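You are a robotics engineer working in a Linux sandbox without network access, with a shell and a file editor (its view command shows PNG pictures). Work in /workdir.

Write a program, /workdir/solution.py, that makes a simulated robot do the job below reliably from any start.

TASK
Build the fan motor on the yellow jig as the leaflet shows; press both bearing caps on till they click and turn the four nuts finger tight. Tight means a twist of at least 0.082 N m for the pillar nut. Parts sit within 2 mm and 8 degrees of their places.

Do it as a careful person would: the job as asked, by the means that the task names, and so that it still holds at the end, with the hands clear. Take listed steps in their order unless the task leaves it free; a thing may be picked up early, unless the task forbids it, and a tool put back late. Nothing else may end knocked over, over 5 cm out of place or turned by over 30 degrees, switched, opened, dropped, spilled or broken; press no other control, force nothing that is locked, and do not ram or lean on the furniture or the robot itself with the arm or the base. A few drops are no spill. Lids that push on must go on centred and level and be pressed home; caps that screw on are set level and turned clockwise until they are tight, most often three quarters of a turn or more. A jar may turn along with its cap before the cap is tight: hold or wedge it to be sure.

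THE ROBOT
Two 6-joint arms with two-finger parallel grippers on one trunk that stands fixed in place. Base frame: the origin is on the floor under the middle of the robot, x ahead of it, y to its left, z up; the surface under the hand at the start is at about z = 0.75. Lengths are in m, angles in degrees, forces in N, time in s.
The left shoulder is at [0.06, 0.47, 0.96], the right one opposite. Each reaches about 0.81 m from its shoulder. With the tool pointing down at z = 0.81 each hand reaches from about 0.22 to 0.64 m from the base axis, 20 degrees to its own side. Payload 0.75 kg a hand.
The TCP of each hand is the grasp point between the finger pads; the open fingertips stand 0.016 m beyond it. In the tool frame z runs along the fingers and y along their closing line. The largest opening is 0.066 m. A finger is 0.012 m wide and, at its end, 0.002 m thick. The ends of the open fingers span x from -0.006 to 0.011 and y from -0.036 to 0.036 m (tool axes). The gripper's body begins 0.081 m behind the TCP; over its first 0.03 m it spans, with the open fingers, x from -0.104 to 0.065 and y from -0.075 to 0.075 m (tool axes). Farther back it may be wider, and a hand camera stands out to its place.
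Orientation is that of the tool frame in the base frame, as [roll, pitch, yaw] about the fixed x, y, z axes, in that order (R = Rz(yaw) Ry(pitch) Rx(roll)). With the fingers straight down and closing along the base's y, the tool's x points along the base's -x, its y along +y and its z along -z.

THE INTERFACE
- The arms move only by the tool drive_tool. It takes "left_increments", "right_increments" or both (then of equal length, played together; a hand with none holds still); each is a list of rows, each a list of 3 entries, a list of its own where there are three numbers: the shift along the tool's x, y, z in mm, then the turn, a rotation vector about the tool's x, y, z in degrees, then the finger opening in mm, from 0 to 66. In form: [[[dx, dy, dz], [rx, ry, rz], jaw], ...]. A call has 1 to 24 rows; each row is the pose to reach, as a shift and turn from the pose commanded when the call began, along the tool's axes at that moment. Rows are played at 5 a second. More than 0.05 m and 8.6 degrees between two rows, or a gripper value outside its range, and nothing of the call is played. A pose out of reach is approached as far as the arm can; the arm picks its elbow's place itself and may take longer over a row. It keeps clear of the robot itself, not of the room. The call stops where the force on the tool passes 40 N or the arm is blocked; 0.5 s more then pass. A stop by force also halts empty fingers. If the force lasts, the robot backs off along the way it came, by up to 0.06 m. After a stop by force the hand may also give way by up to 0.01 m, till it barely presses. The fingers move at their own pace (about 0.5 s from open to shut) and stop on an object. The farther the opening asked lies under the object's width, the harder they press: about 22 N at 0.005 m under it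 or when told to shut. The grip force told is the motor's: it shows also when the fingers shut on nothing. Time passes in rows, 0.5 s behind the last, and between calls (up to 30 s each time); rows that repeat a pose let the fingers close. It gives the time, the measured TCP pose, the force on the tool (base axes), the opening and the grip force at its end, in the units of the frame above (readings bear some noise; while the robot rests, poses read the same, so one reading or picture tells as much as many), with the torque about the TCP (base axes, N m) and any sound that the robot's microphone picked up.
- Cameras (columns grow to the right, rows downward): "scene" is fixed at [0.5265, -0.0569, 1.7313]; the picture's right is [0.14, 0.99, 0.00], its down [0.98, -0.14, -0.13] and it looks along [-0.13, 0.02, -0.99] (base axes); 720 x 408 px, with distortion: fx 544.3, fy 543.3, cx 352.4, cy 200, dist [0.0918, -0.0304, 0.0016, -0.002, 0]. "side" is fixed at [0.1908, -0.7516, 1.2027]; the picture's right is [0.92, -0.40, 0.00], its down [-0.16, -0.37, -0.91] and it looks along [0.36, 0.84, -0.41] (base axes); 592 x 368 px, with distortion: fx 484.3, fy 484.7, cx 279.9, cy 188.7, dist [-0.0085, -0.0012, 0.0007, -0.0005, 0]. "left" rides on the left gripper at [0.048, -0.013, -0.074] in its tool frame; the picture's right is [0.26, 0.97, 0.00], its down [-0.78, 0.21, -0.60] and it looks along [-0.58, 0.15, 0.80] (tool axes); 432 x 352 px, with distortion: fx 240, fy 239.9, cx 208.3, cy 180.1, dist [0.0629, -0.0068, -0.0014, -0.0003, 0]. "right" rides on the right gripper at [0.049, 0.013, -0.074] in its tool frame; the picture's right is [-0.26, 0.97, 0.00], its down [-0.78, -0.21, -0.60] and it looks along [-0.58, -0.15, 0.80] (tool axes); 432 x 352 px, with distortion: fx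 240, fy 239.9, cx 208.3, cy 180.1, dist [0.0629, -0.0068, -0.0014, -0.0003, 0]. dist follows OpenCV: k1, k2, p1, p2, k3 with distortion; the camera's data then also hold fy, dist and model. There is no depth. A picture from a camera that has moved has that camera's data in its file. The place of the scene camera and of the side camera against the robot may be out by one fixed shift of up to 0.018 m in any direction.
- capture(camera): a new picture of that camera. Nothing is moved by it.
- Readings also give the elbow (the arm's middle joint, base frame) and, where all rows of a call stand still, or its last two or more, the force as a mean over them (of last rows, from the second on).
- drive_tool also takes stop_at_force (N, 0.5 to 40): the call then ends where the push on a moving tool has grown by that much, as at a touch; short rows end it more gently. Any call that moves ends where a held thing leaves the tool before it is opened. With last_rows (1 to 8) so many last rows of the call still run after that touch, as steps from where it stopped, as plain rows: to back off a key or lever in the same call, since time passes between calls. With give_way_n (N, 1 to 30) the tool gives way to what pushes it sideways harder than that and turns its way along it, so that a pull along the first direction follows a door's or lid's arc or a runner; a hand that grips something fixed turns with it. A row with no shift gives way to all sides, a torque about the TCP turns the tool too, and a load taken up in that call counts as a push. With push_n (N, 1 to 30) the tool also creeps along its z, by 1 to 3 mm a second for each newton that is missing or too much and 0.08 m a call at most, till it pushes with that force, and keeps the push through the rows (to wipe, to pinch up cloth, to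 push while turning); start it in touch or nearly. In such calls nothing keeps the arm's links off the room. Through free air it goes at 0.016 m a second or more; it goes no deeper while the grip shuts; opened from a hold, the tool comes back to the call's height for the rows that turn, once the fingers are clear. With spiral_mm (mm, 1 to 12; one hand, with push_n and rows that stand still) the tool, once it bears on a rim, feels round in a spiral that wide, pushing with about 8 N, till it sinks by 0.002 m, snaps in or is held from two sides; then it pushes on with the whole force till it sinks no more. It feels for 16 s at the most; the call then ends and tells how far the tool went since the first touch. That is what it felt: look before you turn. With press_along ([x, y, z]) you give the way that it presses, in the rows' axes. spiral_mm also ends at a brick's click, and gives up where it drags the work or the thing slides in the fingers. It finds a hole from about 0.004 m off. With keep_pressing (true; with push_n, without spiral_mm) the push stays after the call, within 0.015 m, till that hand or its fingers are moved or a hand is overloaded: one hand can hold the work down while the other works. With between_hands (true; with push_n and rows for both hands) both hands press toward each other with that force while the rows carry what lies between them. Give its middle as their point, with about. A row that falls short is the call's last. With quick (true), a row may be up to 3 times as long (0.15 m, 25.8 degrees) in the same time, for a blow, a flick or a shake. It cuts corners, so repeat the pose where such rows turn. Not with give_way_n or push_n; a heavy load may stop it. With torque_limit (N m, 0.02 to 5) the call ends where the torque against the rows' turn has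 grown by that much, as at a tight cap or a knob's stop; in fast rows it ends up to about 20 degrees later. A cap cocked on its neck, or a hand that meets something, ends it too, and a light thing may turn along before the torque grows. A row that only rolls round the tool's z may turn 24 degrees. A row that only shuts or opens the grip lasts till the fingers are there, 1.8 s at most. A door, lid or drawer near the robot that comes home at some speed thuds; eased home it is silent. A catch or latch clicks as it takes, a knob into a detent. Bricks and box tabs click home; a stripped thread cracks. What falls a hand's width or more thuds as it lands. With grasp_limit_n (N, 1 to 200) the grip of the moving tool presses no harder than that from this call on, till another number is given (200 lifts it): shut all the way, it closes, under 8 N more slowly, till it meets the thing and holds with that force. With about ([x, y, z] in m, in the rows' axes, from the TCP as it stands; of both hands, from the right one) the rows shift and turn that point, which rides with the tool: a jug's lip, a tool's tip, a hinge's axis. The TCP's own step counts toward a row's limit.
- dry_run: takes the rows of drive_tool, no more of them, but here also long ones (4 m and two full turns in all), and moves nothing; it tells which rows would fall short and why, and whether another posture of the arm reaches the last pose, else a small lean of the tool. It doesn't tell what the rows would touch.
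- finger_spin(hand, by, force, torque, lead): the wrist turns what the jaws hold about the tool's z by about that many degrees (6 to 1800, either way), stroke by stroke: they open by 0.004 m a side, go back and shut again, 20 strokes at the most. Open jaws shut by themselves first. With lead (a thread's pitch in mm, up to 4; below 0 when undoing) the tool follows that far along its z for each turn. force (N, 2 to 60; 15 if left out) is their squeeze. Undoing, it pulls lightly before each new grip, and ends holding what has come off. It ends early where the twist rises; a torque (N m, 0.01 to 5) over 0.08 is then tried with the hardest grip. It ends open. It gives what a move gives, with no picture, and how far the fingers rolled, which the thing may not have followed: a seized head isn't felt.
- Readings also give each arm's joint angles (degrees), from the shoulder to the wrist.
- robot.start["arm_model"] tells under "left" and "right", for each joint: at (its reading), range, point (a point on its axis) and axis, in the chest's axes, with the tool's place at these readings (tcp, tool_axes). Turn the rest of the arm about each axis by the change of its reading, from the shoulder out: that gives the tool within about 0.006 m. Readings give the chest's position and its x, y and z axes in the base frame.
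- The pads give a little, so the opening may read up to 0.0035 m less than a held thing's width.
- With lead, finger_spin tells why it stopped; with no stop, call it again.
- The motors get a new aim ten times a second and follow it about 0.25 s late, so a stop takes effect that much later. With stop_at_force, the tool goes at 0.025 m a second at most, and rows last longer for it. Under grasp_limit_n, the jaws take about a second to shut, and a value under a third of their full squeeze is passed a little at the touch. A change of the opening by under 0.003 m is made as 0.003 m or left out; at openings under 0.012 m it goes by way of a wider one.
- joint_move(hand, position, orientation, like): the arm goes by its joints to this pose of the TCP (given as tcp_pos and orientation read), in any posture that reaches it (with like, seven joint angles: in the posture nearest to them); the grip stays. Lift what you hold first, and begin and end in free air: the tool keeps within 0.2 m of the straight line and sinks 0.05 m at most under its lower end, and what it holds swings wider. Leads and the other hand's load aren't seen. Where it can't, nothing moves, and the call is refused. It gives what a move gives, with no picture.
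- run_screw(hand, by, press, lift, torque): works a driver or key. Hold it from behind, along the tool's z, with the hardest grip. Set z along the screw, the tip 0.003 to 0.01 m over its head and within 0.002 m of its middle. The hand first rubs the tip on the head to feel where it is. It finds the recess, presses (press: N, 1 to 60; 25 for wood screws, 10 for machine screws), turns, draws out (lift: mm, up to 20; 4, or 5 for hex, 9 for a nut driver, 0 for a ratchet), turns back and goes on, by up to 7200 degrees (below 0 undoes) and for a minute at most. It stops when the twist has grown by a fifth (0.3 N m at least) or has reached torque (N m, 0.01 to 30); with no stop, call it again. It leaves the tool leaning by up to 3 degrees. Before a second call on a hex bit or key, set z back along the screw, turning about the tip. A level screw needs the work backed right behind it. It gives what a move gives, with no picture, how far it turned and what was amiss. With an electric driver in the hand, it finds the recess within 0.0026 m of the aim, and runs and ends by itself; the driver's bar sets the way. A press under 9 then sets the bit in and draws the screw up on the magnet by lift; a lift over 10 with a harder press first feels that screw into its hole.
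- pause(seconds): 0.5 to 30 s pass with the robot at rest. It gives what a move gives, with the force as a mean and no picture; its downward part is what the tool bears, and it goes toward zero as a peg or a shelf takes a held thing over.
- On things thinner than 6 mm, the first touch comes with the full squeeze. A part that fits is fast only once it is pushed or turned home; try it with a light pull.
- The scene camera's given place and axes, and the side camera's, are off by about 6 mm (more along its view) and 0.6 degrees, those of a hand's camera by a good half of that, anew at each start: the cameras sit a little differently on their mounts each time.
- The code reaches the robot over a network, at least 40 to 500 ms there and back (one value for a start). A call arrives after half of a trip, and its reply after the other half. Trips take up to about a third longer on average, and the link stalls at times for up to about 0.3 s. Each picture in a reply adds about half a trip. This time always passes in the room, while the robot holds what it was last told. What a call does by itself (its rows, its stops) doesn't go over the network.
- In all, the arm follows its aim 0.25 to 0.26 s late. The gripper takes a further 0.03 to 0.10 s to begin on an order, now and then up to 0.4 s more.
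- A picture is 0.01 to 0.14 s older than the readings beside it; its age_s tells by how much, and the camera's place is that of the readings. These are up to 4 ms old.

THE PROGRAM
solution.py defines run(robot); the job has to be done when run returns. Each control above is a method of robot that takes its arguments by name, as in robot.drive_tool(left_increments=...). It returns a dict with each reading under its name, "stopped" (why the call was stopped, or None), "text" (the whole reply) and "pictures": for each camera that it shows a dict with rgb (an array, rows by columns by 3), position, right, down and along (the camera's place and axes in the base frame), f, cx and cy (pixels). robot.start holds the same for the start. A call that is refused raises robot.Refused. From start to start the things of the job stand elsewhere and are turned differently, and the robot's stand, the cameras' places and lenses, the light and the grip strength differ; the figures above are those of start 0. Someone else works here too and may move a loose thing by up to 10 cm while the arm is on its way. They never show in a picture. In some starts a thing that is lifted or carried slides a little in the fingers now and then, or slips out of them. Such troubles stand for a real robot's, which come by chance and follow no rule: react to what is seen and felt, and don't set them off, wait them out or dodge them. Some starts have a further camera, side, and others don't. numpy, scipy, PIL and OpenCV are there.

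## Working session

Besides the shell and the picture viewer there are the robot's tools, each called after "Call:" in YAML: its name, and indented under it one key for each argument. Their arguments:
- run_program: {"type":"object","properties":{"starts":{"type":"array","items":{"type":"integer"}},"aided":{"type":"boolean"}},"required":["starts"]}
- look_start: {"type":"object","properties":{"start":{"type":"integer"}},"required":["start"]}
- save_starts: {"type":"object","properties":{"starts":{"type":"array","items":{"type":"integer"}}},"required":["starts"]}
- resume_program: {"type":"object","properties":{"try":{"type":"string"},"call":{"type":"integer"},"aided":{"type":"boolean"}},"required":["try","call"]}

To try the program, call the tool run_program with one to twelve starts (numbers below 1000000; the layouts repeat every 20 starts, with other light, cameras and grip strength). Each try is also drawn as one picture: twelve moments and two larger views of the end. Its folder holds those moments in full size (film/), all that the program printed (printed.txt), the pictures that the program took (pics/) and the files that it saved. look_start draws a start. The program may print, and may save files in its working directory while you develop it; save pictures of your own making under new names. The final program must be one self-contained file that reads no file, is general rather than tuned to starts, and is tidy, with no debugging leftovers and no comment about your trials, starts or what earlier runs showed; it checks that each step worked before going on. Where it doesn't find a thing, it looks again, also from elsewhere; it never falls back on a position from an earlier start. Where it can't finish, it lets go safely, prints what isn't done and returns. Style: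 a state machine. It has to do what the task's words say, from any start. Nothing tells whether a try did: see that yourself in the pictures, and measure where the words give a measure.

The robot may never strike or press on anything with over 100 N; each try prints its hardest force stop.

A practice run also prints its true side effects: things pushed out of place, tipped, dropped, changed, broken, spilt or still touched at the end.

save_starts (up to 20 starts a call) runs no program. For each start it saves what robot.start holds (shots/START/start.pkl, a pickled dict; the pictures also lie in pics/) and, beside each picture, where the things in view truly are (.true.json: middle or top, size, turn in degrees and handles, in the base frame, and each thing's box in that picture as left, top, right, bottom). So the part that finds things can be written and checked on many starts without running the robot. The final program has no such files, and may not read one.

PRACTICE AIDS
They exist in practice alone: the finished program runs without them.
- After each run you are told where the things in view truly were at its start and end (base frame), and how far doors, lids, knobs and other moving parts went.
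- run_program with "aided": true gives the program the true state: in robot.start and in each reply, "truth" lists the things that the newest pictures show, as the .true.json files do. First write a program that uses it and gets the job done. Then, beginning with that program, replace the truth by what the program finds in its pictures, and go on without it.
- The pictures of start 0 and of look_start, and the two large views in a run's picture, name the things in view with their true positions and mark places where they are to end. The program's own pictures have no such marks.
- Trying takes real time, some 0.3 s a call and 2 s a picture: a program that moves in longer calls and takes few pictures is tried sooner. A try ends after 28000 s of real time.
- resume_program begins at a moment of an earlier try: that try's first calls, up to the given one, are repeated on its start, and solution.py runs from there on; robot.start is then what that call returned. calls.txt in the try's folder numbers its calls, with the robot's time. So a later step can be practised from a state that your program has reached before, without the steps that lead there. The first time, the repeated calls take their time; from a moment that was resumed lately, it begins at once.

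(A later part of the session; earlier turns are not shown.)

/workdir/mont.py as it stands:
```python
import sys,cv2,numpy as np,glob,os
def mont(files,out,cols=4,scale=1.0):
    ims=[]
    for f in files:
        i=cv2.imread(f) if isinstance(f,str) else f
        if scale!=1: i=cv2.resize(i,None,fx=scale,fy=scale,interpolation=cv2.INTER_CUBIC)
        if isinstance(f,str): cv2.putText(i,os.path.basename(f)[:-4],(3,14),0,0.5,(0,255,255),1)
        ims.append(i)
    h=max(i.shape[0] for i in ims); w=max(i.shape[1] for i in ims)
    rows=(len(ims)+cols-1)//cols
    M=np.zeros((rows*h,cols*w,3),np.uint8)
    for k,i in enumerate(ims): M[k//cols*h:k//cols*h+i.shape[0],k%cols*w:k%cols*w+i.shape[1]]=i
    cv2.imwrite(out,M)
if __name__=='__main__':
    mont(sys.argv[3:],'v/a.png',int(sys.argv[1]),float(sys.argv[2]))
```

Call:
run_program:
  starts: [165,166,167,168,169,170,171,172,173,174,175,176]

```text
start 165: the program ran to its end; ended at 2351 s after 1216 calls; force stops 0; side effects: none; picture: runs/059_start165/film.png
truly, at the start (base frame, m): rear end bell middle [0.475, 0.075, 0.768], turned -90.0 degrees; front end bell middle [0.475, -0.195, 0.769], turned -90.0 degrees; stator middle [0.585, 0.075, 0.778], turned -90.0 degrees; armature middle [0.595, 0.165, 0.825], turned -90.0 degrees; nylon spacer middle [0.595, 0.215, 0.764], turned -90.0 degrees; shaft bush middle [0.455, 0.155, 0.763], turned -90.0 degrees; felt ring middle [0.455, 0.208, 0.762], turned -90.0 degrees; shaft bush middle [0.455, -0.275, 0.763], turned -90.0 degrees; felt ring middle [0.455, -0.328, 0.762], turned -90.0 degrees; fibre washer middle [0.57, -0.175, 0.769], turned -90.0 degrees; fibre washer middle [0.57, -0.223, 0.769], turned -90.0 degrees; fibre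 washer middle [0.57, -0.271, 0.769], turned -90.0 degrees; fibre washer middle [0.57, -0.319, 0.769], turned -90.0 degrees; bearing cap middle [0.515, 0.175, 0.764], turned -90.0 degrees; bearing cap middle [0.515, -0.295, 0.764], turned -90.0 degrees; pillar nut middle [0.62, -0.175, 0.769], turned -90.0 degrees
truly, at the end (base frame, m): rear end bell middle [0.524, -0.055, 0.792], turned -85.0 degrees; front end bell middle [0.525, -0.054, 0.833], turned -86.0 degrees; stator middle [0.525, -0.054, 0.812], turned -85.0 degrees; armature middle [0.525, -0.055, 0.833], turned -138.0 degrees; nylon spacer middle [0.525, -0.055, 0.83], turned -70.0 degrees; shaft bush middle [0.525, -0.055, 0.791], turned -70.0 degrees; felt ring middle [0.524, -0.054, 0.792], turned -53.0 degrees; shaft bush middle [0.525, -0.055, 0.847], turned -20.0 degrees; felt ring middle [0.525, -0.055, 0.848], turned -21.0 degrees; fibre washer middle [0.505, -0.079, 0.843], turned -76.0 degrees; fibre washer middle [0.501, -0.034, 0.843], turned -101.0 degrees; fibre washer middle [0.545, -0.03, 0.843], turned -30.0 degrees; bearing cap middle [0.524, -0.055, 0.793], turned -63.0 degrees; bearing cap middle [0.525, -0.054, 0.848], turned -28.0 degrees; pillar nut middle [0.504, -0.079, 0.854], turned -87.0 degrees; pillar nut middle [0.5, -0.035, 0.854], turned -100.0 degrees
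step 1 is done: rear bell
step 2 is done: bush
step 3 is done: felt
step 4 is done: cap
step 5 is done: stator
step 6 is done: armature
step 7 is done: spacer
pick, step 8: the right arm stopped short: stopped in row 6 (right hand): the held thing left the tool; the commanded pose is now the measured one
step 8 is done: front bell
step 9 is done: bush
step 10 is done: felt
step 11 is done: cap
step 12 is done: washer
step 13 is done: washer
step 14 is done: washer
step 15 is done: washer
step 16 is done: nut
step 17 is done: nut
step 18 is done: nut
step 19 is done: nut
not done: nothing

start 166: the program ran to its end; ended at 2407 s after 1137 calls; force stops 0; side effects: none; picture: runs/059_start166/film.png
truly, at the start (base frame, m): rear end bell middle [0.475, 0.075, 0.768], turned -90.0 degrees; front end bell middle [0.475, -0.195, 0.769], turned -90.0 degrees; stator middle [0.585, 0.075, 0.778], turned -90.0 degrees; armature middle [0.595, 0.165, 0.825], turned -90.0 degrees; nylon spacer middle [0.595, 0.215, 0.764], turned -90.0 degrees; shaft bush middle [0.455, 0.155, 0.763], turned -90.0 degrees; felt ring middle [0.455, 0.208, 0.762], turned -90.0 degrees; shaft bush middle [0.455, -0.275, 0.763], turned -90.0 degrees; felt ring middle [0.455, -0.328, 0.762], turned -90.0 degrees; fibre washer middle [0.57, -0.175, 0.769], turned -90.0 degrees; fibre washer middle [0.57, -0.223, 0.769], turned -90.0 degrees; fibre washer middle [0.57, -0.271, 0.769], turned -90.0 degrees; fibre washer middle [0.57, -0.319, 0.769], turned -90.0 degrees; bearing cap middle [0.515, 0.175, 0.764], turned -90.0 degrees; bearing cap middle [0.515, -0.295, 0.764], turned -90.0 degrees; pillar nut middle [0.62, -0.175, 0.769], turned -90.0 degrees
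truly, at the end (base frame, m): rear end bell middle [0.522, -0.059, 0.792], turned -90.0 degrees; front end bell middle [0.522, -0.059, 0.833], turned -90.0 degrees; stator middle [0.523, -0.059, 0.812], turned -90.0 degrees; armature middle [0.523, -0.06, 0.833], turned -119.0 degrees; shaft bush middle [0.522, -0.059, 0.791], turned -59.0 degrees; felt ring middle [0.523, -0.059, 0.792], turned -59.0 degrees; shaft bush middle [0.522, -0.06, 0.847], turned -121.0 degrees; felt ring middle [0.522, -0.059, 0.848], turned -30.0 degrees; fibre washer middle [0.5, -0.081, 0.843], turned -83.0 degrees; fibre washer middle [0.5, -0.037, 0.843], turned -113.0 degrees; fibre washer middle [0.544, -0.081, 0.843], turned -33.0 degrees; fibre washer middle [0.544, -0.037, 0.843], turned -92.0 degrees; bearing cap middle [0.522, -0.059, 0.793], turned -60.0 degrees; bearing cap middle [0.522, -0.059, 0.848], turned -34.0 degrees; pillar nut middle [0.5, -0.082, 0.854], turned -28.0 degrees; pillar nut middle [0.499, -0.037, 0.854], turned -111.0 degrees
step 1 is done: rear bell
step 2 is done: bush
step 3 is done: felt
step 4 is done: cap
step 5 is done: stator
step 6 is done: armature
step 7 is done: spacer
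step 8 is done: front bell
step 9 is done: bush
step 10 is done: felt
step 11 is done: cap
step 12 is done: washer
step 13 is done: washer
step 14 is done: washer
step 15 is done: washer
step 16 is done: nut
step 17 is done: nut
step 18 is done: nut
step 19 is done: nut
not done: nothing

start 167: the program ran to its end; ended at 2235 s after 1196 calls; force stops 0; side effects: none; picture: runs/059_start167/film.png
truly, at the start (base frame, m): rear end bell middle [0.475, 0.075, 0.768], turned -90.0 degrees; front end bell middle [0.475, -0.195, 0.769], turned -90.0 degrees; stator middle [0.585, 0.075, 0.778], turned -90.0 degrees; armature middle [0.595, 0.165, 0.825], turned -90.0 degrees; nylon spacer middle [0.595, 0.215, 0.764], turned -90.0 degrees; shaft bush middle [0.455, 0.155, 0.763], turned -90.0 degrees; felt ring middle [0.455, 0.208, 0.762], turned -90.0 degrees; shaft bush middle [0.455, -0.275, 0.763], turned -90.0 degrees; felt ring middle [0.455, -0.328, 0.762], turned -90.0 degrees; fibre washer middle [0.57, -0.175, 0.769], turned -90.0 degrees; fibre washer middle [0.57, -0.223, 0.769], turned -90.0 degrees; fibre washer middle [0.57, -0.271, 0.769], turned -90.0 degrees; fibre washer middle [0.57, -0.319, 0.769], turned -90.0 degrees; bearing cap middle [0.515, 0.175, 0.764], turned -90.0 degrees; bearing cap middle [0.515, -0.295, 0.764], turned -90.0 degrees; pillar nut middle [0.62, -0.175, 0.769], turned -90.0 degrees
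truly, at the end (base frame, m): rear end bell middle [0.525, -0.052, 0.792], turned -79.0 degrees; front end bell middle [0.526, -0.051, 0.833], turned -80.0 degrees; stator middle [0.526, -0.051, 0.812], turned -80.0 degrees; armature middle [0.526, -0.052, 0.833], turned -132.0 degrees; nylon spacer middle [0.526, -0.052, 0.83], turned -70.0 degrees; shaft bush middle [0.526, -0.052, 0.791], turned -53.0 degrees; felt ring middle [0.525, -0.052, 0.792], turned -57.0 degrees; shaft bush middle [0.525, -0.052, 0.847], turned -33.0 degrees; felt ring middle [0.525, -0.052, 0.848], turned -20.0 degrees; fibre washer middle [0.508, -0.078, 0.843], turned -72.0 degrees; fibre washer middle [0.5, -0.034, 0.843], turned -93.0 degrees; fibre washer middle [0.551, -0.069, 0.843], turned -31.0 degrees; fibre washer middle [0.544, -0.026, 0.843], turned -31.0 degrees; bearing cap middle [0.525, -0.052, 0.793], turned -122.0 degrees; bearing cap middle [0.526, -0.051, 0.849], turned -29.0 degrees; pillar nut middle [0.507, -0.078, 0.854], turned -37.0 degrees
step 1 is done: rear bell
step 2 is done: bush
step 3 is done: felt
step 4 is done: cap
step 5 is done: stator
step 6 is done: armature
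step 7 is done: spacer
step 8 is done: front bell
step 9 is done: bush
step 10 is done: felt
step 11 is done: cap
step 12 is done: washer
step 13 is done: washer
step 14 is done: washer
step 15 is done: washer
step 16 is done: nut
step 17 is done: nut
step 18 is done: nut
step 19 is done: nut
not done: nothing

start 168: the program ran to its end; ended at 2138 s after 1150 calls; force stops 0; side effects: none; picture: runs/059_start168/film.png
truly, at the start (base frame, m): rear end bell middle [0.475, 0.075, 0.768], turned -90.0 degrees; front end bell middle [0.475, -0.195, 0.769], turned -90.0 degrees; stator middle [0.585, 0.075, 0.778], turned -90.0 degrees; armature middle [0.595, 0.165, 0.825], turned -90.0 degrees; nylon spacer middle [0.595, 0.215, 0.764], turned -90.0 degrees; shaft bush middle [0.455, 0.155, 0.763], turned -90.0 degrees; felt ring middle [0.455, 0.208, 0.762], turned -90.0 degrees; shaft bush middle [0.455, -0.275, 0.763], turned -90.0 degrees; felt ring middle [0.455, -0.328, 0.762], turned -90.0 degrees; fibre washer middle [0.57, -0.175, 0.769], turned -90.0 degrees; fibre washer middle [0.57, -0.223, 0.769], turned -90.0 degrees; fibre washer middle [0.57, -0.271, 0.769], turned -90.0 degrees; fibre washer middle [0.57, -0.319, 0.769], turned -90.0 degrees; bearing cap middle [0.515, 0.175, 0.764], turned -90.0 degrees; bearing cap middle [0.515, -0.295, 0.764], turned -90.0 degrees; pillar nut middle [0.62, -0.175, 0.769], turned -90.0 degrees
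truly, at the end (base frame, m): rear end bell middle [0.521, -0.061, 0.792], turned -89.0 degrees; front end bell middle [0.522, -0.06, 0.833], turned -90.0 degrees; stator middle [0.522, -0.06, 0.812], turned -90.0 degrees; armature middle [0.522, -0.061, 0.833], turned -150.0 degrees; nylon spacer middle [0.522, -0.061, 0.83], turned -74.0 degrees; shaft bush middle [0.521, -0.061, 0.791], turned -51.0 degrees; felt ring middle [0.521, -0.06, 0.792], turned -61.0 degrees; shaft bush middle [0.521, -0.061, 0.847], turned -37.0 degrees; felt ring middle [0.522, -0.06, 0.848], turned -115.0 degrees; fibre washer middle [0.499, -0.082, 0.843], turned -79.0 degrees; fibre washer middle [0.498, -0.038, 0.843], turned -100.0 degrees; fibre washer middle [0.543, -0.038, 0.843], turned -27.0 degrees; bearing cap middle [0.521, -0.061, 0.793], turned -61.0 degrees; bearing cap middle [0.522, -0.06, 0.848], turned -35.0 degrees; pillar nut middle [0.498, -0.083, 0.854], turned -20.0 degrees; pillar nut middle [0.498, -0.038, 0.854], turned -157.0 degrees
step 1 is done: rear bell
step 2 is done: bush
step 3 is done: felt
step 4 is done: cap
step 5 is done: stator
step 6 is done: armature
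step 7 is done: spacer
step 8 is done: front bell
step 9 is done: bush
step 10 is done: felt
step 11 is done: cap
step 12 is done: washer
step 13 is done: washer
step 14 is done: washer
step 15 is done: washer
step 16 is done: nut
step 17 is done: nut
step 18 is done: nut
step 19 is done: nut
not done: nothing

start 169: the program ran to its end; ended at 2203 s after 1240 calls; force stops 0; side effects: none; picture: runs/059_start169/film.png
truly, at the start (base frame, m): rear end bell middle [0.475, 0.075, 0.768], turned -90.0 degrees; front end bell middle [0.475, -0.195, 0.769], turned -90.0 degrees; stator middle [0.585, 0.075, 0.778], turned -90.0 degrees; armature middle [0.595, 0.165, 0.825], turned -90.0 degrees; nylon spacer middle [0.595, 0.215, 0.764], turned -90.0 degrees; shaft bush middle [0.455, 0.155, 0.763], turned -90.0 degrees; felt ring middle [0.455, 0.208, 0.762], turned -90.0 degrees; shaft bush middle [0.455, -0.275, 0.763], turned -90.0 degrees; felt ring middle [0.455, -0.328, 0.762], turned -90.0 degrees; fibre washer middle [0.57, -0.175, 0.769], turned -90.0 degrees; fibre washer middle [0.57, -0.223, 0.769], turned -90.0 degrees; fibre washer middle [0.57, -0.271, 0.769], turned -90.0 degrees; fibre washer middle [0.57, -0.319, 0.769], turned -90.0 degrees; bearing cap middle [0.515, 0.175, 0.764], turned -90.0 degrees; bearing cap middle [0.515, -0.295, 0.764], turned -90.0 degrees; pillar nut middle [0.62, -0.175, 0.769], turned -90.0 degrees
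truly, at the end (base frame, m): rear end bell middle [0.522, -0.058, 0.792], turned -90.0 degrees; front end bell middle [0.522, -0.058, 0.833], turned -90.0 degrees; stator middle [0.522, -0.058, 0.812], turned -90.0 degrees; armature middle [0.522, -0.058, 0.833], turned -119.0 degrees; nylon spacer middle [0.523, -0.058, 0.83], turned -78.0 degrees; shaft bush middle [0.522, -0.058, 0.791], turned -71.0 degrees; felt ring middle [0.522, -0.058, 0.792], turned -64.0 degrees; shaft bush middle [0.523, -0.058, 0.847], turned -38.0 degrees; felt ring middle [0.523, -0.058, 0.848], turned -34.0 degrees; fibre washer middle [0.5, -0.081, 0.843], turned -77.0 degrees; fibre washer middle [0.5, -0.036, 0.843], turned -107.0 degrees; fibre washer middle [0.545, -0.081, 0.843], turned -71.0 degrees; fibre washer middle [0.545, -0.036, 0.843], turned -40.0 degrees; bearing cap middle [0.522, -0.058, 0.793], turned -136.0 degrees; bearing cap middle [0.522, -0.058, 0.849], turned -33.0 degrees; pillar nut middle [0.499, -0.082, 0.854], turned -20.0 degrees
step 1 is done: rear bell
step 2 is done: bush
step 3 is done: felt
a cap has been moved
pick, step 4: the cap is not where it was
step 4 is done: cap
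step 5 is done: stator
step 6 is done: armature
step 7 is done: spacer
step 8 is done: front bell
step 9 is done: bush
step 10 is done: felt
step 11 is done: cap
step 12 is done: washer
step 13 is done: washer
step 14 is done: washer
step 15 is done: washer
step 16 is done: nut
step 17 is done: nut
step 18 is done: nut
step 19 is done: nut
not done: nothing

start 170: the program ran to its end; ended at 2498 s after 1159 calls; force stops 0; side effects: none; picture: runs/059_start170/film.png
truly, at the start (base frame, m): rear end bell middle [0.475, 0.075, 0.768], turned -90.0 degrees; front end bell middle [0.475, -0.195, 0.769], turned -90.0 degrees; stator middle [0.585, 0.075, 0.778], turned -90.0 degrees; armature middle [0.595, 0.165, 0.825], turned -90.0 degrees; nylon spacer middle [0.595, 0.215, 0.764], turned -90.0 degrees; shaft bush middle [0.455, 0.155, 0.763], turned -90.0 degrees; felt ring middle [0.455, 0.208, 0.762], turned -90.0 degrees; shaft bush middle [0.455, -0.275, 0.763], turned -90.0 degrees; felt ring middle [0.455, -0.328, 0.762], turned -90.0 degrees; fibre washer middle [0.57, -0.175, 0.769], turned -90.0 degrees; fibre washer middle [0.57, -0.223, 0.769], turned -90.0 degrees; fibre washer middle [0.57, -0.271, 0.769], turned -90.0 degrees; fibre washer middle [0.57, -0.319, 0.769], turned -90.0 degrees; bearing cap middle [0.515, 0.175, 0.764], turned -90.0 degrees; bearing cap middle [0.515, -0.295, 0.764], turned -90.0 degrees; pillar nut middle [0.62, -0.175, 0.769], turned -90.0 degrees
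truly, at the end (base frame, m): rear end bell middle [0.522, -0.058, 0.792], turned -90.0 degrees; front end bell middle [0.522, -0.059, 0.833], turned -90.0 degrees; stator middle [0.522, -0.058, 0.812], turned -90.0 degrees; armature middle [0.522, -0.058, 0.833], turned -122.0 degrees; nylon spacer middle [0.523, -0.058, 0.83], turned -74.0 degrees; shaft bush middle [0.522, -0.058, 0.791], turned -140.0 degrees; felt ring middle [0.522, -0.058, 0.792], turned -60.0 degrees; shaft bush middle [0.523, -0.059, 0.847], turned -119.0 degrees; felt ring middle [0.523, -0.059, 0.848], turned -112.0 degrees; fibre washer middle [0.5, -0.082, 0.843], turned -74.0 degrees; fibre washer middle [0.544, -0.082, 0.843], turned -45.0 degrees; fibre washer middle [0.544, -0.037, 0.843], turned -85.0 degrees; bearing cap middle [0.522, -0.058, 0.793], turned -60.0 degrees; bearing cap middle [0.522, -0.059, 0.848], turned -106.0 degrees; pillar nut middle [0.499, -0.081, 0.854], turned -27.0 degrees; pillar nut middle [0.499, -0.036, 0.854], turned -163.0 degrees
step 1 is done: rear bell
step 2 is done: bush
step 3 is done: felt
step 4 is done: cap
step 5 is done: stator
step 6 is done: armature
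step 7 is done: spacer
step 8 is done: front bell
step 9 is done: bush
step 10 is done: felt
step 11 is done: cap
step 12 is done: washer
step 13 is done: washer
step 14 is done: washer
step 15 is done: washer
step 16 is done: nut
step 17 is done: nut
step 18 is done: nut
step 19 is done: nut
not done: nothing

start 171: the program ran to its end; ended at 2215 s after 1180 calls; force stops 0; side effects: none; picture: runs/059_start171/film.png
truly, at the start (base frame, m): rear end bell middle [0.475, 0.075, 0.768], turned -90.0 degrees; front end bell middle [0.475, -0.195, 0.769], turned -90.0 degrees; stator middle [0.585, 0.075, 0.778], turned -90.0 degrees; armature middle [0.595, 0.165, 0.825], turned -90.0 degrees; nylon spacer middle [0.595, 0.215, 0.764], turned -90.0 degrees; shaft bush middle [0.455, 0.155, 0.763], turned -90.0 degrees; felt ring middle [0.455, 0.208, 0.762], turned -90.0 degrees; shaft bush middle [0.455, -0.275, 0.763], turned -90.0 degrees; felt ring middle [0.455, -0.328, 0.762], turned -90.0 degrees; fibre washer middle [0.57, -0.175, 0.769], turned -90.0 degrees; fibre washer middle [0.57, -0.223, 0.769], turned -90.0 degrees; fibre washer middle [0.57, -0.271, 0.769], turned -90.0 degrees; fibre washer middle [0.57, -0.319, 0.769], turned -90.0 degrees; bearing cap middle [0.515, 0.175, 0.764], turned -90.0 degrees; bearing cap middle [0.515, -0.295, 0.764], turned -90.0 degrees; pillar nut middle [0.62, -0.175, 0.769], turned -90.0 degrees
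truly, at the end (base frame, m): rear end bell middle [0.52, -0.06, 0.792], turned -90.0 degrees; front end bell middle [0.52, -0.06, 0.833], turned -90.0 degrees; stator middle [0.521, -0.06, 0.812], turned -90.0 degrees; armature middle [0.521, -0.06, 0.833], turned -142.0 degrees; shaft bush middle [0.521, -0.06, 0.791], turned -69.0 degrees; felt ring middle [0.521, -0.06, 0.792], turned -60.0 degrees; shaft bush middle [0.521, -0.06, 0.847], turned -116.0 degrees; felt ring middle [0.521, -0.06, 0.848], turned -33.0 degrees; fibre washer middle [0.499, -0.082, 0.843], turned -78.0 degrees; fibre washer middle [0.499, -0.037, 0.843], turned -103.0 degrees; fibre washer middle [0.543, -0.082, 0.843], turned -43.0 degrees; fibre washer middle [0.543, -0.038, 0.843], turned -35.0 degrees; bearing cap middle [0.52, -0.06, 0.793], turned -68.0 degrees; bearing cap middle [0.52, -0.06, 0.849], turned -36.0 degrees; pillar nut middle [0.498, -0.082, 0.854], turned -11.0 degrees; pillar nut middle [0.498, -0.037, 0.854], turned -87.0 degrees
step 1 is done: rear bell
step 2 is done: bush
step 3 is done: felt
step 4 is done: cap
step 5 is done: stator
step 6 is done: armature
step 7 is done: spacer
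step 8 is done: front bell
step 9 is done: bush
step 10 is done: felt
step 11 is done: cap
step 12 is done: washer
step 13 is done: washer
step 14 is done: washer
step 15 is done: washer
step 16 is done: nut
step 17 is done: nut
step 18 is done: nut
step 19 is done: nut
not done: nothing

start 172: the program ran to its end; ended at 2120 s after 1195 calls; force stops 0; side effects: none; picture: runs/059_start172/film.png
truly, at the start (base frame, m): rear end bell middle [0.475, 0.075, 0.768], turned -90.0 degrees; front end bell middle [0.475, -0.195, 0.769], turned -90.0 degrees; stator middle [0.585, 0.075, 0.778], turned -90.0 degrees; armature middle [0.595, 0.165, 0.825], turned -90.0 degrees; nylon spacer middle [0.595, 0.215, 0.764], turned -90.0 degrees; shaft bush middle [0.455, 0.155, 0.763], turned -90.0 degrees; felt ring middle [0.455, 0.208, 0.762], turned -90.0 degrees; shaft bush middle [0.455, -0.275, 0.763], turned -90.0 degrees; felt ring middle [0.455, -0.328, 0.762], turned -90.0 degrees; fibre washer middle [0.57, -0.175, 0.769], turned -90.0 degrees; fibre washer middle [0.57, -0.223, 0.769], turned -90.0 degrees; fibre washer middle [0.57, -0.271, 0.769], turned -90.0 degrees; fibre washer middle [0.57, -0.319, 0.769], turned -90.0 degrees; bearing cap middle [0.515, 0.175, 0.764], turned -90.0 degrees; bearing cap middle [0.515, -0.295, 0.764], turned -90.0 degrees; pillar nut middle [0.62, -0.175, 0.769], turned -90.0 degrees
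truly, at the end (base frame, m): rear end bell middle [0.522, -0.059, 0.792], turned -90.0 degrees; front end bell middle [0.522, -0.058, 0.833], turned -91.0 degrees; stator middle [0.522, -0.058, 0.812], turned -91.0 degrees; armature middle [0.523, -0.058, 0.833], turned -121.0 degrees; nylon spacer middle [0.523, -0.059, 0.83], turned -66.0 degrees; shaft bush middle [0.522, -0.059, 0.791], turned -136.0 degrees; felt ring middle [0.522, -0.058, 0.792], turned -64.0 degrees; shaft bush middle [0.522, -0.058, 0.847], turned -31.0 degrees; felt ring middle [0.523, -0.058, 0.848], turned -117.0 degrees; fibre washer middle [0.5, -0.08, 0.843], turned -82.0 degrees; fibre washer middle [0.5, -0.036, 0.843], turned -104.0 degrees; fibre washer middle [0.544, -0.036, 0.843], turned -92.0 degrees; bearing cap middle [0.522, -0.059, 0.793], turned -65.0 degrees; bearing cap middle [0.522, -0.058, 0.848], turned -32.0 degrees; pillar nut middle [0.499, -0.081, 0.854], turned -83.0 degrees; pillar nut middle [0.499, -0.036, 0.854], turned -160.0 degrees
step 1 is done: rear bell
step 2 is done: bush
fit, step 3: the left arm stopped short: stopped in row 8 (left hand): the held thing left the tool; the commanded pose is now the measured one
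step 3 is done: felt
step 4 is done: cap
step 5 is done: stator
step 6 is done: armature
step 7 is done: spacer
step 8 is done: front bell
step 9 is done: bush
step 10 is done: felt
step 11 is done: cap
step 12 is done: washer
step 13 is done: washer
step 14 is done: washer
step 15 is done: washer
step 16 is done: nut
step 17 is done: nut
step 18 is done: nut
step 19 is done: nut
not done: nothing

start 173: the program crashed; ended at 1718 s after 1359 calls; force stops 0; side effects: none; picture: runs/059_start173/film.png
truly, at the start (base frame, m): rear end bell middle [0.475, 0.075, 0.768], turned -90.0 degrees; front end bell middle [0.475, -0.195, 0.769], turned -90.0 degrees; stator middle [0.585, 0.075, 0.778], turned -90.0 degrees; armature middle [0.595, 0.165, 0.825], turned -90.0 degrees; nylon spacer middle [0.595, 0.215, 0.764], turned -90.0 degrees; shaft bush middle [0.455, 0.155, 0.763], turned -90.0 degrees; felt ring middle [0.455, 0.208, 0.762], turned -90.0 degrees; shaft bush middle [0.455, -0.275, 0.763], turned -90.0 degrees; felt ring middle [0.455, -0.328, 0.762], turned -90.0 degrees; fibre washer middle [0.57, -0.175, 0.769], turned -90.0 degrees; fibre washer middle [0.57, -0.223, 0.769], turned -90.0 degrees; fibre washer middle [0.57, -0.271, 0.769], turned -90.0 degrees; fibre washer middle [0.57, -0.319, 0.769], turned -90.0 degrees; bearing cap middle [0.515, 0.175, 0.764], turned -90.0 degrees; bearing cap middle [0.515, -0.295, 0.764], turned -90.0 degrees; pillar nut middle [0.62, -0.175, 0.769], turned -90.0 degrees
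truly, at the end (base frame, m): rear end bell middle [0.521, -0.059, 0.792], turned -90.0 degrees; front end bell middle [0.521, -0.06, 0.833], turned -91.0 degrees; stator middle [0.521, -0.059, 0.812], turned -90.0 degrees; armature middle [0.522, -0.059, 0.833], turned -121.0 degrees; nylon spacer middle [0.522, -0.06, 0.83], turned -81.0 degrees; shaft bush middle [0.521, -0.059, 0.791], turned -69.0 degrees; felt ring middle [0.521, -0.059, 0.792], turned -64.0 degrees; shaft bush middle [0.521, -0.06, 0.847], turned -31.0 degrees; felt ring middle [0.521, -0.06, 0.848], turned -116.0 degrees; fibre washer middle [0.499, -0.082, 0.843], turned -72.0 degrees; fibre washer middle [0.499, -0.037, 0.843], turned -110.0 degrees; fibre washer middle [0.544, -0.038, 0.843], turned -94.0 degrees; bearing cap middle [0.521, -0.059, 0.793], turned -135.0 degrees; bearing cap middle [0.521, -0.06, 0.849], turned -106.0 degrees; pillar nut middle [0.62, -0.175, 0.769], turned -90.0 degrees; pillar nut middle [0.498, -0.037, 0.859], turned -104.0 degrees
line 739, in drive
    self.halt()
    ~~~~~~~~~^^
  File "solution.py", line 696, in halt
    self.jump(self.q)
    ~~~~~~~~~^^^^^^^^
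  File "solution.py", line 691, in jump
    self.follow([q])
    ~~~~~~~~~~~^^^^^
  File "solution.py", line 752, in follow
    self.drive(rows, openings, **options)
    ~~~~~~~~~~^^^^^^^^^^^^^^^^^^^^^^^^^^^
  File "solution.py", line 739, in drive
    self.halt()
    ~~~~~~~~~^^
  File "solution.py", line 696, in halt
    self.jump(self.q)
    ~~~~~~~~~^^^^^^^^
  File "solution.py", line 691, in jump
    self.follow([q])
    ~~~~~~~~~~~^^^^^
  File "solution.py", line 752, in follow
    self.drive(rows, openings, **options)
    ~~~~~~~~~~^^^^^^^^^^^^^^^^^^^^^^^^^^^
  File "solution.py", line 739, in drive
    self.halt()
    ~~~~~~~~~^^
  File "solution.py", line 696, in halt
    self.jump(self.q)
    ~~~~~~~~~^^^^^^^^
  File "solution.py", line 691, in jump
    self.follow([q])
    ~~~~~~~~~~~^^^^^
  File "solution.py", line 752, in follow
    self.drive(rows, openings, **options)
    ~~~~~~~~~~^^^^^^^^^^^^^^^^^^^^^^^^^^^
  File "solution.py", line 735, in drive
    reply = self.robot.drive_tool(**{self.name + '_increments': rows}, **options)
    ~~~~~~~~~^^^^^^^^^^^^^^^^^^^^^^^^^^^^^^^^^^^^^^^^^^^^^^^^^^^^^^^^^^^^^^^^^^^^^^^^^^^^^^^^^^^^
    for chunk in iterable:
                 ^^^^^^^^
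    yield from _iterencode_dict(o, _current_indent_level)
    yield from chunks
    yield from chunks
    yield from chunks
    chunks = _iterencode_list(value, _current_indent_level)
RecursionError: maximum recursion depth exceeded

start 174: the program ran to its end; ended at 2217 s after 1167 calls; force stops 0; side effects: none; picture: runs/059_start174/film.png
truly, at the start (base frame, m): rear end bell middle [0.475, 0.075, 0.768], turned -90.0 degrees; front end bell middle [0.475, -0.195, 0.769], turned -90.0 degrees; stator middle [0.585, 0.075, 0.778], turned -90.0 degrees; armature middle [0.595, 0.165, 0.825], turned -90.0 degrees; nylon spacer middle [0.595, 0.215, 0.764], turned -90.0 degrees; shaft bush middle [0.455, 0.155, 0.763], turned -90.0 degrees; felt ring middle [0.455, 0.208, 0.762], turned -90.0 degrees; shaft bush middle [0.455, -0.275, 0.763], turned -90.0 degrees; felt ring middle [0.455, -0.328, 0.762], turned -90.0 degrees; fibre washer middle [0.57, -0.175, 0.769], turned -90.0 degrees; fibre washer middle [0.57, -0.223, 0.769], turned -90.0 degrees; fibre washer middle [0.57, -0.271, 0.769], turned -90.0 degrees; fibre washer middle [0.57, -0.319, 0.769], turned -90.0 degrees; bearing cap middle [0.515, 0.175, 0.764], turned -90.0 degrees; bearing cap middle [0.515, -0.295, 0.764], turned -90.0 degrees; pillar nut middle [0.62, -0.175, 0.769], turned -90.0 degrees
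truly, at the end (base frame, m): rear end bell middle [0.52, -0.06, 0.792], turned -91.0 degrees; front end bell middle [0.521, -0.06, 0.833], turned -91.0 degrees; stator middle [0.521, -0.06, 0.812], turned -91.0 degrees; armature middle [0.521, -0.06, 0.833], turned -75.0 degrees; nylon spacer middle [0.521, -0.06, 0.83], turned -78.0 degrees; shaft bush middle [0.52, -0.06, 0.791], turned -75.0 degrees; felt ring middle [0.52, -0.06, 0.792], turned -61.0 degrees; shaft bush middle [0.52, -0.06, 0.847], turned -121.0 degrees; felt ring middle [0.52, -0.061, 0.848], turned -117.0 degrees; fibre washer middle [0.498, -0.082, 0.843], turned -82.0 degrees; fibre washer middle [0.498, -0.037, 0.843], turned -105.0 degrees; fibre washer middle [0.543, -0.082, 0.843], turned -38.0 degrees; fibre washer middle [0.543, -0.038, 0.843], turned -31.0 degrees; bearing cap middle [0.52, -0.06, 0.793], turned -69.0 degrees; bearing cap middle [0.521, -0.06, 0.848], turned -36.0 degrees; pillar nut middle [0.498, -0.082, 0.854], turned -88.0 degrees
step 1 is done: rear bell
step 2 is done: bush
step 3 is done: felt
step 4 is done: cap
step 5 is done: stator
step 6 is done: armature
step 7 is done: spacer
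step 8 is done: front bell
step 9 is done: bush
step 10 is done: felt
step 11 is done: cap
step 12 is done: washer
step 13 is done: washer
step 14 is done: washer
step 15 is done: washer
step 16 is done: nut
step 17 is done: nut
step 18 is done: nut
step 19 is done: nut
not done: nothing

start 175: the program ran to its end; ended at 866 s after 694 calls; force stops 0; side effects: none; picture: runs/059_start175/film.png
truly, at the start (base frame, m): rear end bell middle [0.475, 0.075, 0.768], turned -90.0 degrees; front end bell middle [0.475, -0.195, 0.769], turned -90.0 degrees; stator middle [0.585, 0.075, 0.778], turned -90.0 degrees; armature middle [0.595, 0.165, 0.825], turned -90.0 degrees; nylon spacer middle [0.595, 0.215, 0.764], turned -90.0 degrees; shaft bush middle [0.455, 0.155, 0.763], turned -90.0 degrees; felt ring middle [0.455, 0.208, 0.762], turned -90.0 degrees; shaft bush middle [0.455, -0.275, 0.763], turned -90.0 degrees; felt ring middle [0.455, -0.328, 0.762], turned -90.0 degrees; fibre washer middle [0.57, -0.175, 0.769], turned -90.0 degrees; fibre washer middle [0.57, -0.223, 0.769], turned -90.0 degrees; fibre washer middle [0.57, -0.271, 0.769], turned -90.0 degrees; fibre washer middle [0.57, -0.319, 0.769], turned -90.0 degrees; bearing cap middle [0.515, 0.175, 0.764], turned -90.0 degrees; bearing cap middle [0.515, -0.295, 0.764], turned -90.0 degrees; pillar nut middle [0.62, -0.175, 0.769], turned -90.0 degrees
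truly, at the end (base frame, m): rear end bell middle [0.521, -0.06, 0.792], turned -90.0 degrees; front end bell middle [0.476, -0.196, 0.769], turned -90.0 degrees; stator middle [0.586, 0.074, 0.778], turned -90.0 degrees; armature middle [0.596, 0.164, 0.825], turned -90.0 degrees; nylon spacer middle [0.596, 0.214, 0.764], turned -90.0 degrees; shaft bush middle [0.522, -0.059, 0.792], turned 130.0 degrees; felt ring middle [0.452, 0.215, 0.762], turned -83.0 degrees; shaft bush middle [0.456, -0.276, 0.763], turned -90.0 degrees; felt ring middle [0.456, -0.329, 0.762], turned -90.0 degrees; fibre washer middle [0.571, -0.176, 0.769], turned -90.0 degrees; fibre washer middle [0.571, -0.224, 0.769], turned -90.0 degrees; fibre washer middle [0.571, -0.272, 0.769], turned -90.0 degrees; fibre washer middle [0.571, -0.32, 0.769], turned -90.0 degrees; bearing cap middle [0.516, 0.174, 0.764], turned -90.0 degrees; bearing cap middle [0.516, -0.296, 0.764], turned -90.0 degrees; pillar nut middle [0.621, -0.176, 0.769], turned -90.0 degrees
step 1 is done: rear bell
step 2 is done: bush
fit, step 3: the felt does not go on
fit, step 3: the felt does not go on
fit, step 3: the felt does not go on
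fit, step 3: the felt does not go on
fit, step 3: the felt does not go on
fit, step 3: the felt does not go on
fit, step 3: the felt does not go on
fit, step 3: the felt does not go on
not done: felt, cap, stator, armature, spacer, front bell, bush, felt, cap, washer, washer, washer, washer, nut, nut, nut, nut

start 176: the program ran to its end; ended at 2102 s after 1147 calls; force stops 0; side effects: none; picture: runs/059_start176/film.png
truly, at the start (base frame, m): rear end bell middle [0.475, 0.075, 0.768], turned -90.0 degrees; front end bell middle [0.475, -0.195, 0.769], turned -90.0 degrees; stator middle [0.585, 0.075, 0.778], turned -90.0 degrees; armature middle [0.595, 0.165, 0.825], turned -90.0 degrees; nylon spacer middle [0.595, 0.215, 0.764], turned -90.0 degrees; shaft bush middle [0.455, 0.155, 0.763], turned -90.0 degrees; felt ring middle [0.455, 0.208, 0.762], turned -90.0 degrees; shaft bush middle [0.455, -0.275, 0.763], turned -90.0 degrees; felt ring middle [0.455, -0.328, 0.762], turned -90.0 degrees; fibre washer middle [0.57, -0.175, 0.769], turned -90.0 degrees; fibre washer middle [0.57, -0.223, 0.769], turned -90.0 degrees; fibre washer middle [0.57, -0.271, 0.769], turned -90.0 degrees; fibre washer middle [0.57, -0.319, 0.769], turned -90.0 degrees; bearing cap middle [0.515, 0.175, 0.764], turned -90.0 degrees; bearing cap middle [0.515, -0.295, 0.764], turned -90.0 degrees; pillar nut middle [0.62, -0.175, 0.769], turned -90.0 degrees
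truly, at the end (base frame, m): rear end bell middle [0.521, -0.059, 0.792], turned -91.0 degrees; front end bell middle [0.521, -0.058, 0.833], turned -91.0 degrees; stator middle [0.521, -0.058, 0.812], turned -91.0 degrees; armature middle [0.521, -0.059, 0.833], turned -140.0 degrees; nylon spacer middle [0.522, -0.059, 0.83], turned -81.0 degrees; shaft bush middle [0.521, -0.059, 0.791], turned -70.0 degrees; felt ring middle [0.521, -0.059, 0.792], turned -61.0 degrees; shaft bush middle [0.521, -0.059, 0.847], turned -103.0 degrees; felt ring middle [0.521, -0.058, 0.848], turned -31.0 degrees; fibre washer middle [0.499, -0.081, 0.843], turned -86.0 degrees; fibre washer middle [0.498, -0.036, 0.843], turned -108.0 degrees; fibre washer middle [0.543, -0.081, 0.843], turned -44.0 degrees; fibre washer middle [0.543, -0.036, 0.843], turned -94.0 degrees; bearing cap middle [0.521, -0.059, 0.793], turned -70.0 degrees; bearing cap middle [0.521, -0.058, 0.848], turned -106.0 degrees; pillar nut middle [0.498, -0.081, 0.854], turned -72.0 degrees
step 1 is done: rear bell
step 2 is done: bush
step 3 is done: felt
step 4 is done: cap
step 5 is done: stator
step 6 is done: armature
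step 7 is done: spacer
step 8 is done: front bell
step 9 is done: bush
step 10 is done: felt
step 11 is done: cap
step 12 is done: washer
step 13 is done: washer
step 14 is done: washer
step 15 is done: washer
step 16 is done: nut
step 17 is done: nut
step 18 is done: nut
step 19 is done: nut
not done: nothing
```

```bash
cd /workdir; head -30 runs/059_start173/printed.txt | cut -c1-250 | tail -18; awk 'NR>1085 && NR<1135' runs/059_start173/calls.txt | cut -c1-150 | head -50; ls runs/059_start173/pics | tail -8; ls runs/059_start173
```

```text
step 13 is done: washer
step 14 is done: washer
step 15 is done: washer
step 16 is done: nut
step 17 is done: nut
Traceback (most recent call last):
  File "solution.py", line 687, in jump
    self.take(self.robot.joint_move(hand=self.name, position=list(p / 1000), like=list(np.insert(aim, 2, 0)),
              ~~~~~~~~~~~~~~~~~~~~~^^^^^^^^^^^^^^^^^^^^^^^^^^^^^^^^^^^^^^^^^^^^^^^^^^^^^^^^^^^^^^^^^^^^^^^^^^
Refused: it found no way there; nothing moved

1086 1693.3 s drive_tool
1087 1694.2 s drive_tool
1088 1695.1 s drive_tool
1089 1696.0 s drive_tool
1090 1696.8 s drive_tool
1091 1697.7 s drive_tool
1092 1698.6 s drive_tool
1093 1699.5 s drive_tool
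1094 1700.4 s drive_tool
1095 1701.3 s drive_tool
1096 1702.3 s drive_tool
1097 1703.2 s drive_tool
1098 1704.0 s drive_tool
1099 1704.9 s drive_tool
1100 1705.8 s drive_tool
1101 1706.7 s drive_tool
1102 1707.6 s drive_tool
1103 1708.5 s drive_tool
1104 1709.4 s drive_tool
1105 1710.3 s drive_tool
1106 1711.2 s drive_tool
1107 1712.0 s drive_tool
1108 1712.9 s drive_tool
1109 1713.8 s drive_tool
1110 1714.7 s drive_tool
1111 1715.6 s drive_tool
1112 1716.5 s drive_tool
1113 1717.4 s drive_tool
1114 1718.2 s drive_tool
916_left.json
916_left.png
917_right.json
917_right.png
926_left.json
926_left.png
927_right.json
927_right.png
calls.txt
film
film.png
pics
printed.txt
solution.py
```

View /workdir/runs/059_start173/film.png

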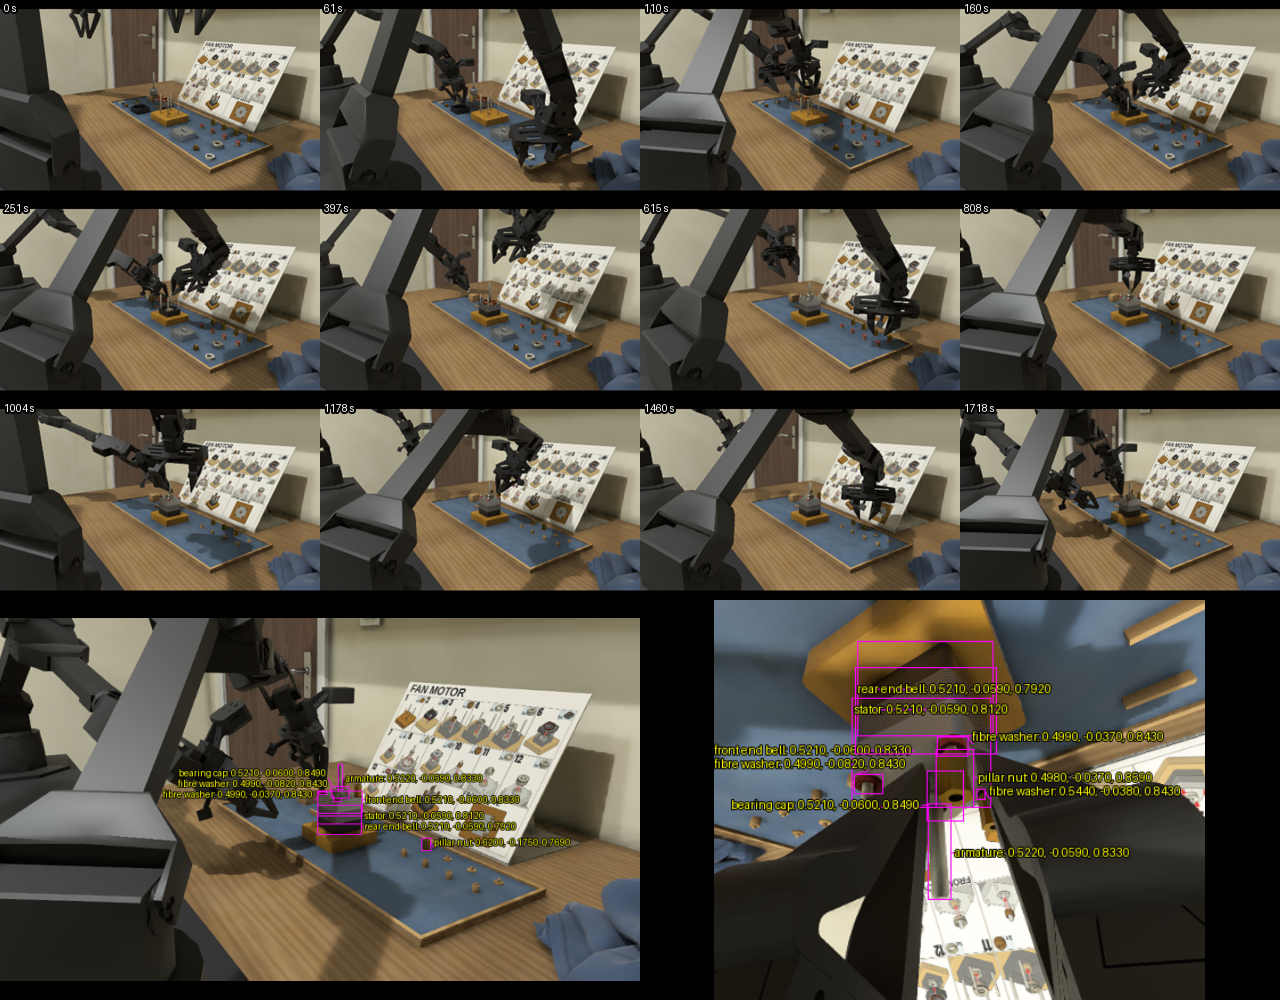

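```bash
cd /workdir && grep -n "^  File" runs/059_start173/printed.txt | awk '{print $4,$5,$6,$7}' | uniq | awk '!(/in (drive|halt|jump|follow|call|_answer)$/ && c++>14)' | tail -30; grep -c . runs/059_start173/printed.txt; grep -v "^ \|^$" runs/059_start173/printed.txt | sort | uniq -c | sort -rn | head -5; sed -n '860,875p' runs/059_start173/calls.txt | paste -sd' '
```

```text
line 67, in call
line 53, in _answer
line 687, in jump
line 67, in call
line 53, in _answer
line 687, in jump
line 67, in call
line 53, in _answer
line 687, in jump
line 67, in call
line 53, in _answer
line 687, in jump
line 67, in call
line 53, in _answer
runpy>", line 203, in
runpy>", line 88, in
line 74, in <module>
line 2094, in run
line 1512, in run
line 1516, in advance
line 1850, in check
line 1989, in take_up_stroke
line 1426, in make_room
line 1434, in withdraw
line 1446, in step_aside
line 181, in dump
line 435, in _iterencode
line 409, in _iterencode_dict
line 328, in _iterencode_list
line 323, in _iterencode_list
6193
    246 Traceback (most recent call last):
    245 Refused: it found no way there; nothing moved
    245 During handling of the above exception, another exception occurred:
      1 step 9 is done: bush
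      1 step 8 is done: front bell
860 1489.8 s joint_move 861 1490.7 s joint_move 862 1491.5 s joint_move 863 1492.3 s joint_move 864 1493.2 s joint_move 865 1493.3 s capture 866 1493.4 s capture 867 1495.0 s drive_tool 868 1498.5 s drive_tool 869 1499.7 s drive_tool 870 1501.1 s drive_tool 871 1502.0 s drive_tool 872 1502.9 s drive_tool 873 1503.8 s drive_tool 874 1504.7 s drive_tool 875 1505.6 s drive_tool
```

```bash
cd /workdir && ls runs/059_start173/film runs/059_start175/film; awk '{print $1,$2,$4}' runs/059_start173/calls.txt | sed -n '835,872p' | paste -sd' '; ls runs/059_start175/pics/*.png | sed 's/.*\///' | head -70 | paste -sd' '
```

```text
runs/059_start173/film:
00_0s.png
01_61s.png
02_110s.png
03_160s.png
04_251s.png
05_397s.png
06_615s.png
07_808s.png
08_1004s.png
09_1178s.png
10_1460s.png
11_1718s.png

runs/059_start175/film:
00_0s.png
01_45s.png
02_70s.png
03_108s.png
04_153s.png
05_217s.png
06_273s.png
07_379s.png
08_530s.png
09_688s.png
10_763s.png
11_866s.png
835 1455.2 drive_tool 836 1460.5 drive_tool 837 1460.6 capture 838 1463.4 drive_tool 839 1463.5 capture 840 1465.1 drive_tool 841 1465.9 joint_move 842 1466.8 joint_move 843 1467.6 joint_move 844 1468.5 joint_move 845 1469.7 drive_tool 846 1471.5 drive_tool 847 1471.6 capture 848 1477.1 drive_tool 849 1482.6 drive_tool 850 1483.5 drive_tool 851 1483.6 capture 852 1483.8 capture 853 1484.9 joint_move 854 1485.8 joint_move 855 1485.8 capture 856 1486.0 capture 857 1487.3 joint_move 858 1488.1 joint_move 859 1489.0 joint_move 860 1489.8 joint_move 861 1490.7 joint_move 862 1491.5 joint_move 863 1492.3 joint_move 864 1493.2 joint_move 865 1493.3 capture 866 1493.4 capture 867 1495.0 drive_tool 868 1498.5 drive_tool 869 1499.7 drive_tool 870 1501.1 drive_tool 871 1502.0 drive_tool 872 1502.9 drive_tool
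000_left.png 000_right.png 000_scene.png 000_side.png 003_scene.png 005_left.png 009_right.png 012_left.png 013_right.png 017_left.png 018_right.png 021_left.png 028_left.png 031_left.png 037_left.png 042_right.png 049_right.png 053_left.png 054_right.png 062_left.png 064_right.png 067_left.png 068_right.png 072_left.png 073_right.png 081_left.png 082_right.png 086_left.png 093_left.png 097_left.png 098_right.png 107_left.png 108_right.png 112_left.png 113_right.png 116_left.png 117_right.png 123_left.png 124_right.png 127_left.png 136_left.png 139_left.png 140_right.png 145_left.png 146_right.png 153_left.png 154_right.png 155_left.png 156_right.png 159_left.png 160_right.png 161_left.png 162_right.png 165_left.png 166_right.png 168_left.png 169_right.png 178_left.png 179_right.png 180_left.png 181_right.png 188_left.png 189_right.png 190_left.png 191_right.png 197_left.png 198_right.png 199_left.png 200_right.png 205_left.png
```

```bash
cd /workdir && grep -h "!!" runs/05*/log.txt runs/04*/log.txt | grep -v "left the tool\|snap\|thud" | sed 's/^ *!! [0-9]* //; s/[0-9.]\+/N/g' | sort | uniq -c | sort -rn | cut -c1-420 | head -12; grep -l "out of reach" runs/05*/log.txt; cat runs/059_start173/pics/926_left.json | head -c 600
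```

```text
      8 drive_tool None ["right hand out of reach, approached as far as the arm can: row N (row N: the arm would meet the robot's body; short by N m and N degrees)"]
      5 drive_tool None ['left hand out of reach, approached as far as the arm can: row N (row N: the arm would meet the other arm; short by N m and N degrees)']
      4 joint_move stopped (left hand): the force on the tool passed its limit at N N (the readings are from after the stop); the commande ['stopped (left hand): the force on the tool passed its limit at N N (the readings are from after the stop); the commanded pose is now the measured one']
      3 drive_tool None ['right hand out of reach, approached as far as the arm can: row N (row N: the arm would meet the other arm; short by N m and N degrees)']
      2 drive_tool stopped in row N (right hand): the force on the tool passed its limit at N N (the readings are from after the stop); th []
      1 drive_tool None ['right hand out of reach, approached as far as the arm can: row N (row N: the arm is stretched; short by N m and N degrees)']
runs/051_start129/log.txt
runs/056_start144/log.txt
runs/056_start152/log.txt
{"position": [0.2784, -0.0755, 0.8589], "right": [-0.1513, 0.9768, -0.1518], "down": [-0.0504, 0.1457, 0.9881], "along": [0.9872, 0.1572, 0.0272], "f": 240.0, "cx": 208.3, "cy": 180.1, "fy": 239.9, "dist": [0.0629, -0.0068, -0.0014, -0.0003, 0], "model": "radial", "age_s": 0.029}
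```

```bash
cd /workdir && python3 mont.py 2 1.0 runs/059_start173/film/11_1718s.png runs/059_start173/pics/926_left.png runs/059_start173/pics/927_right.png; python3 -c "
from PIL import Image; print(Image.open('runs/059_start173/film/11_1718s.png').size)"
```

```text
(640, 400)
```

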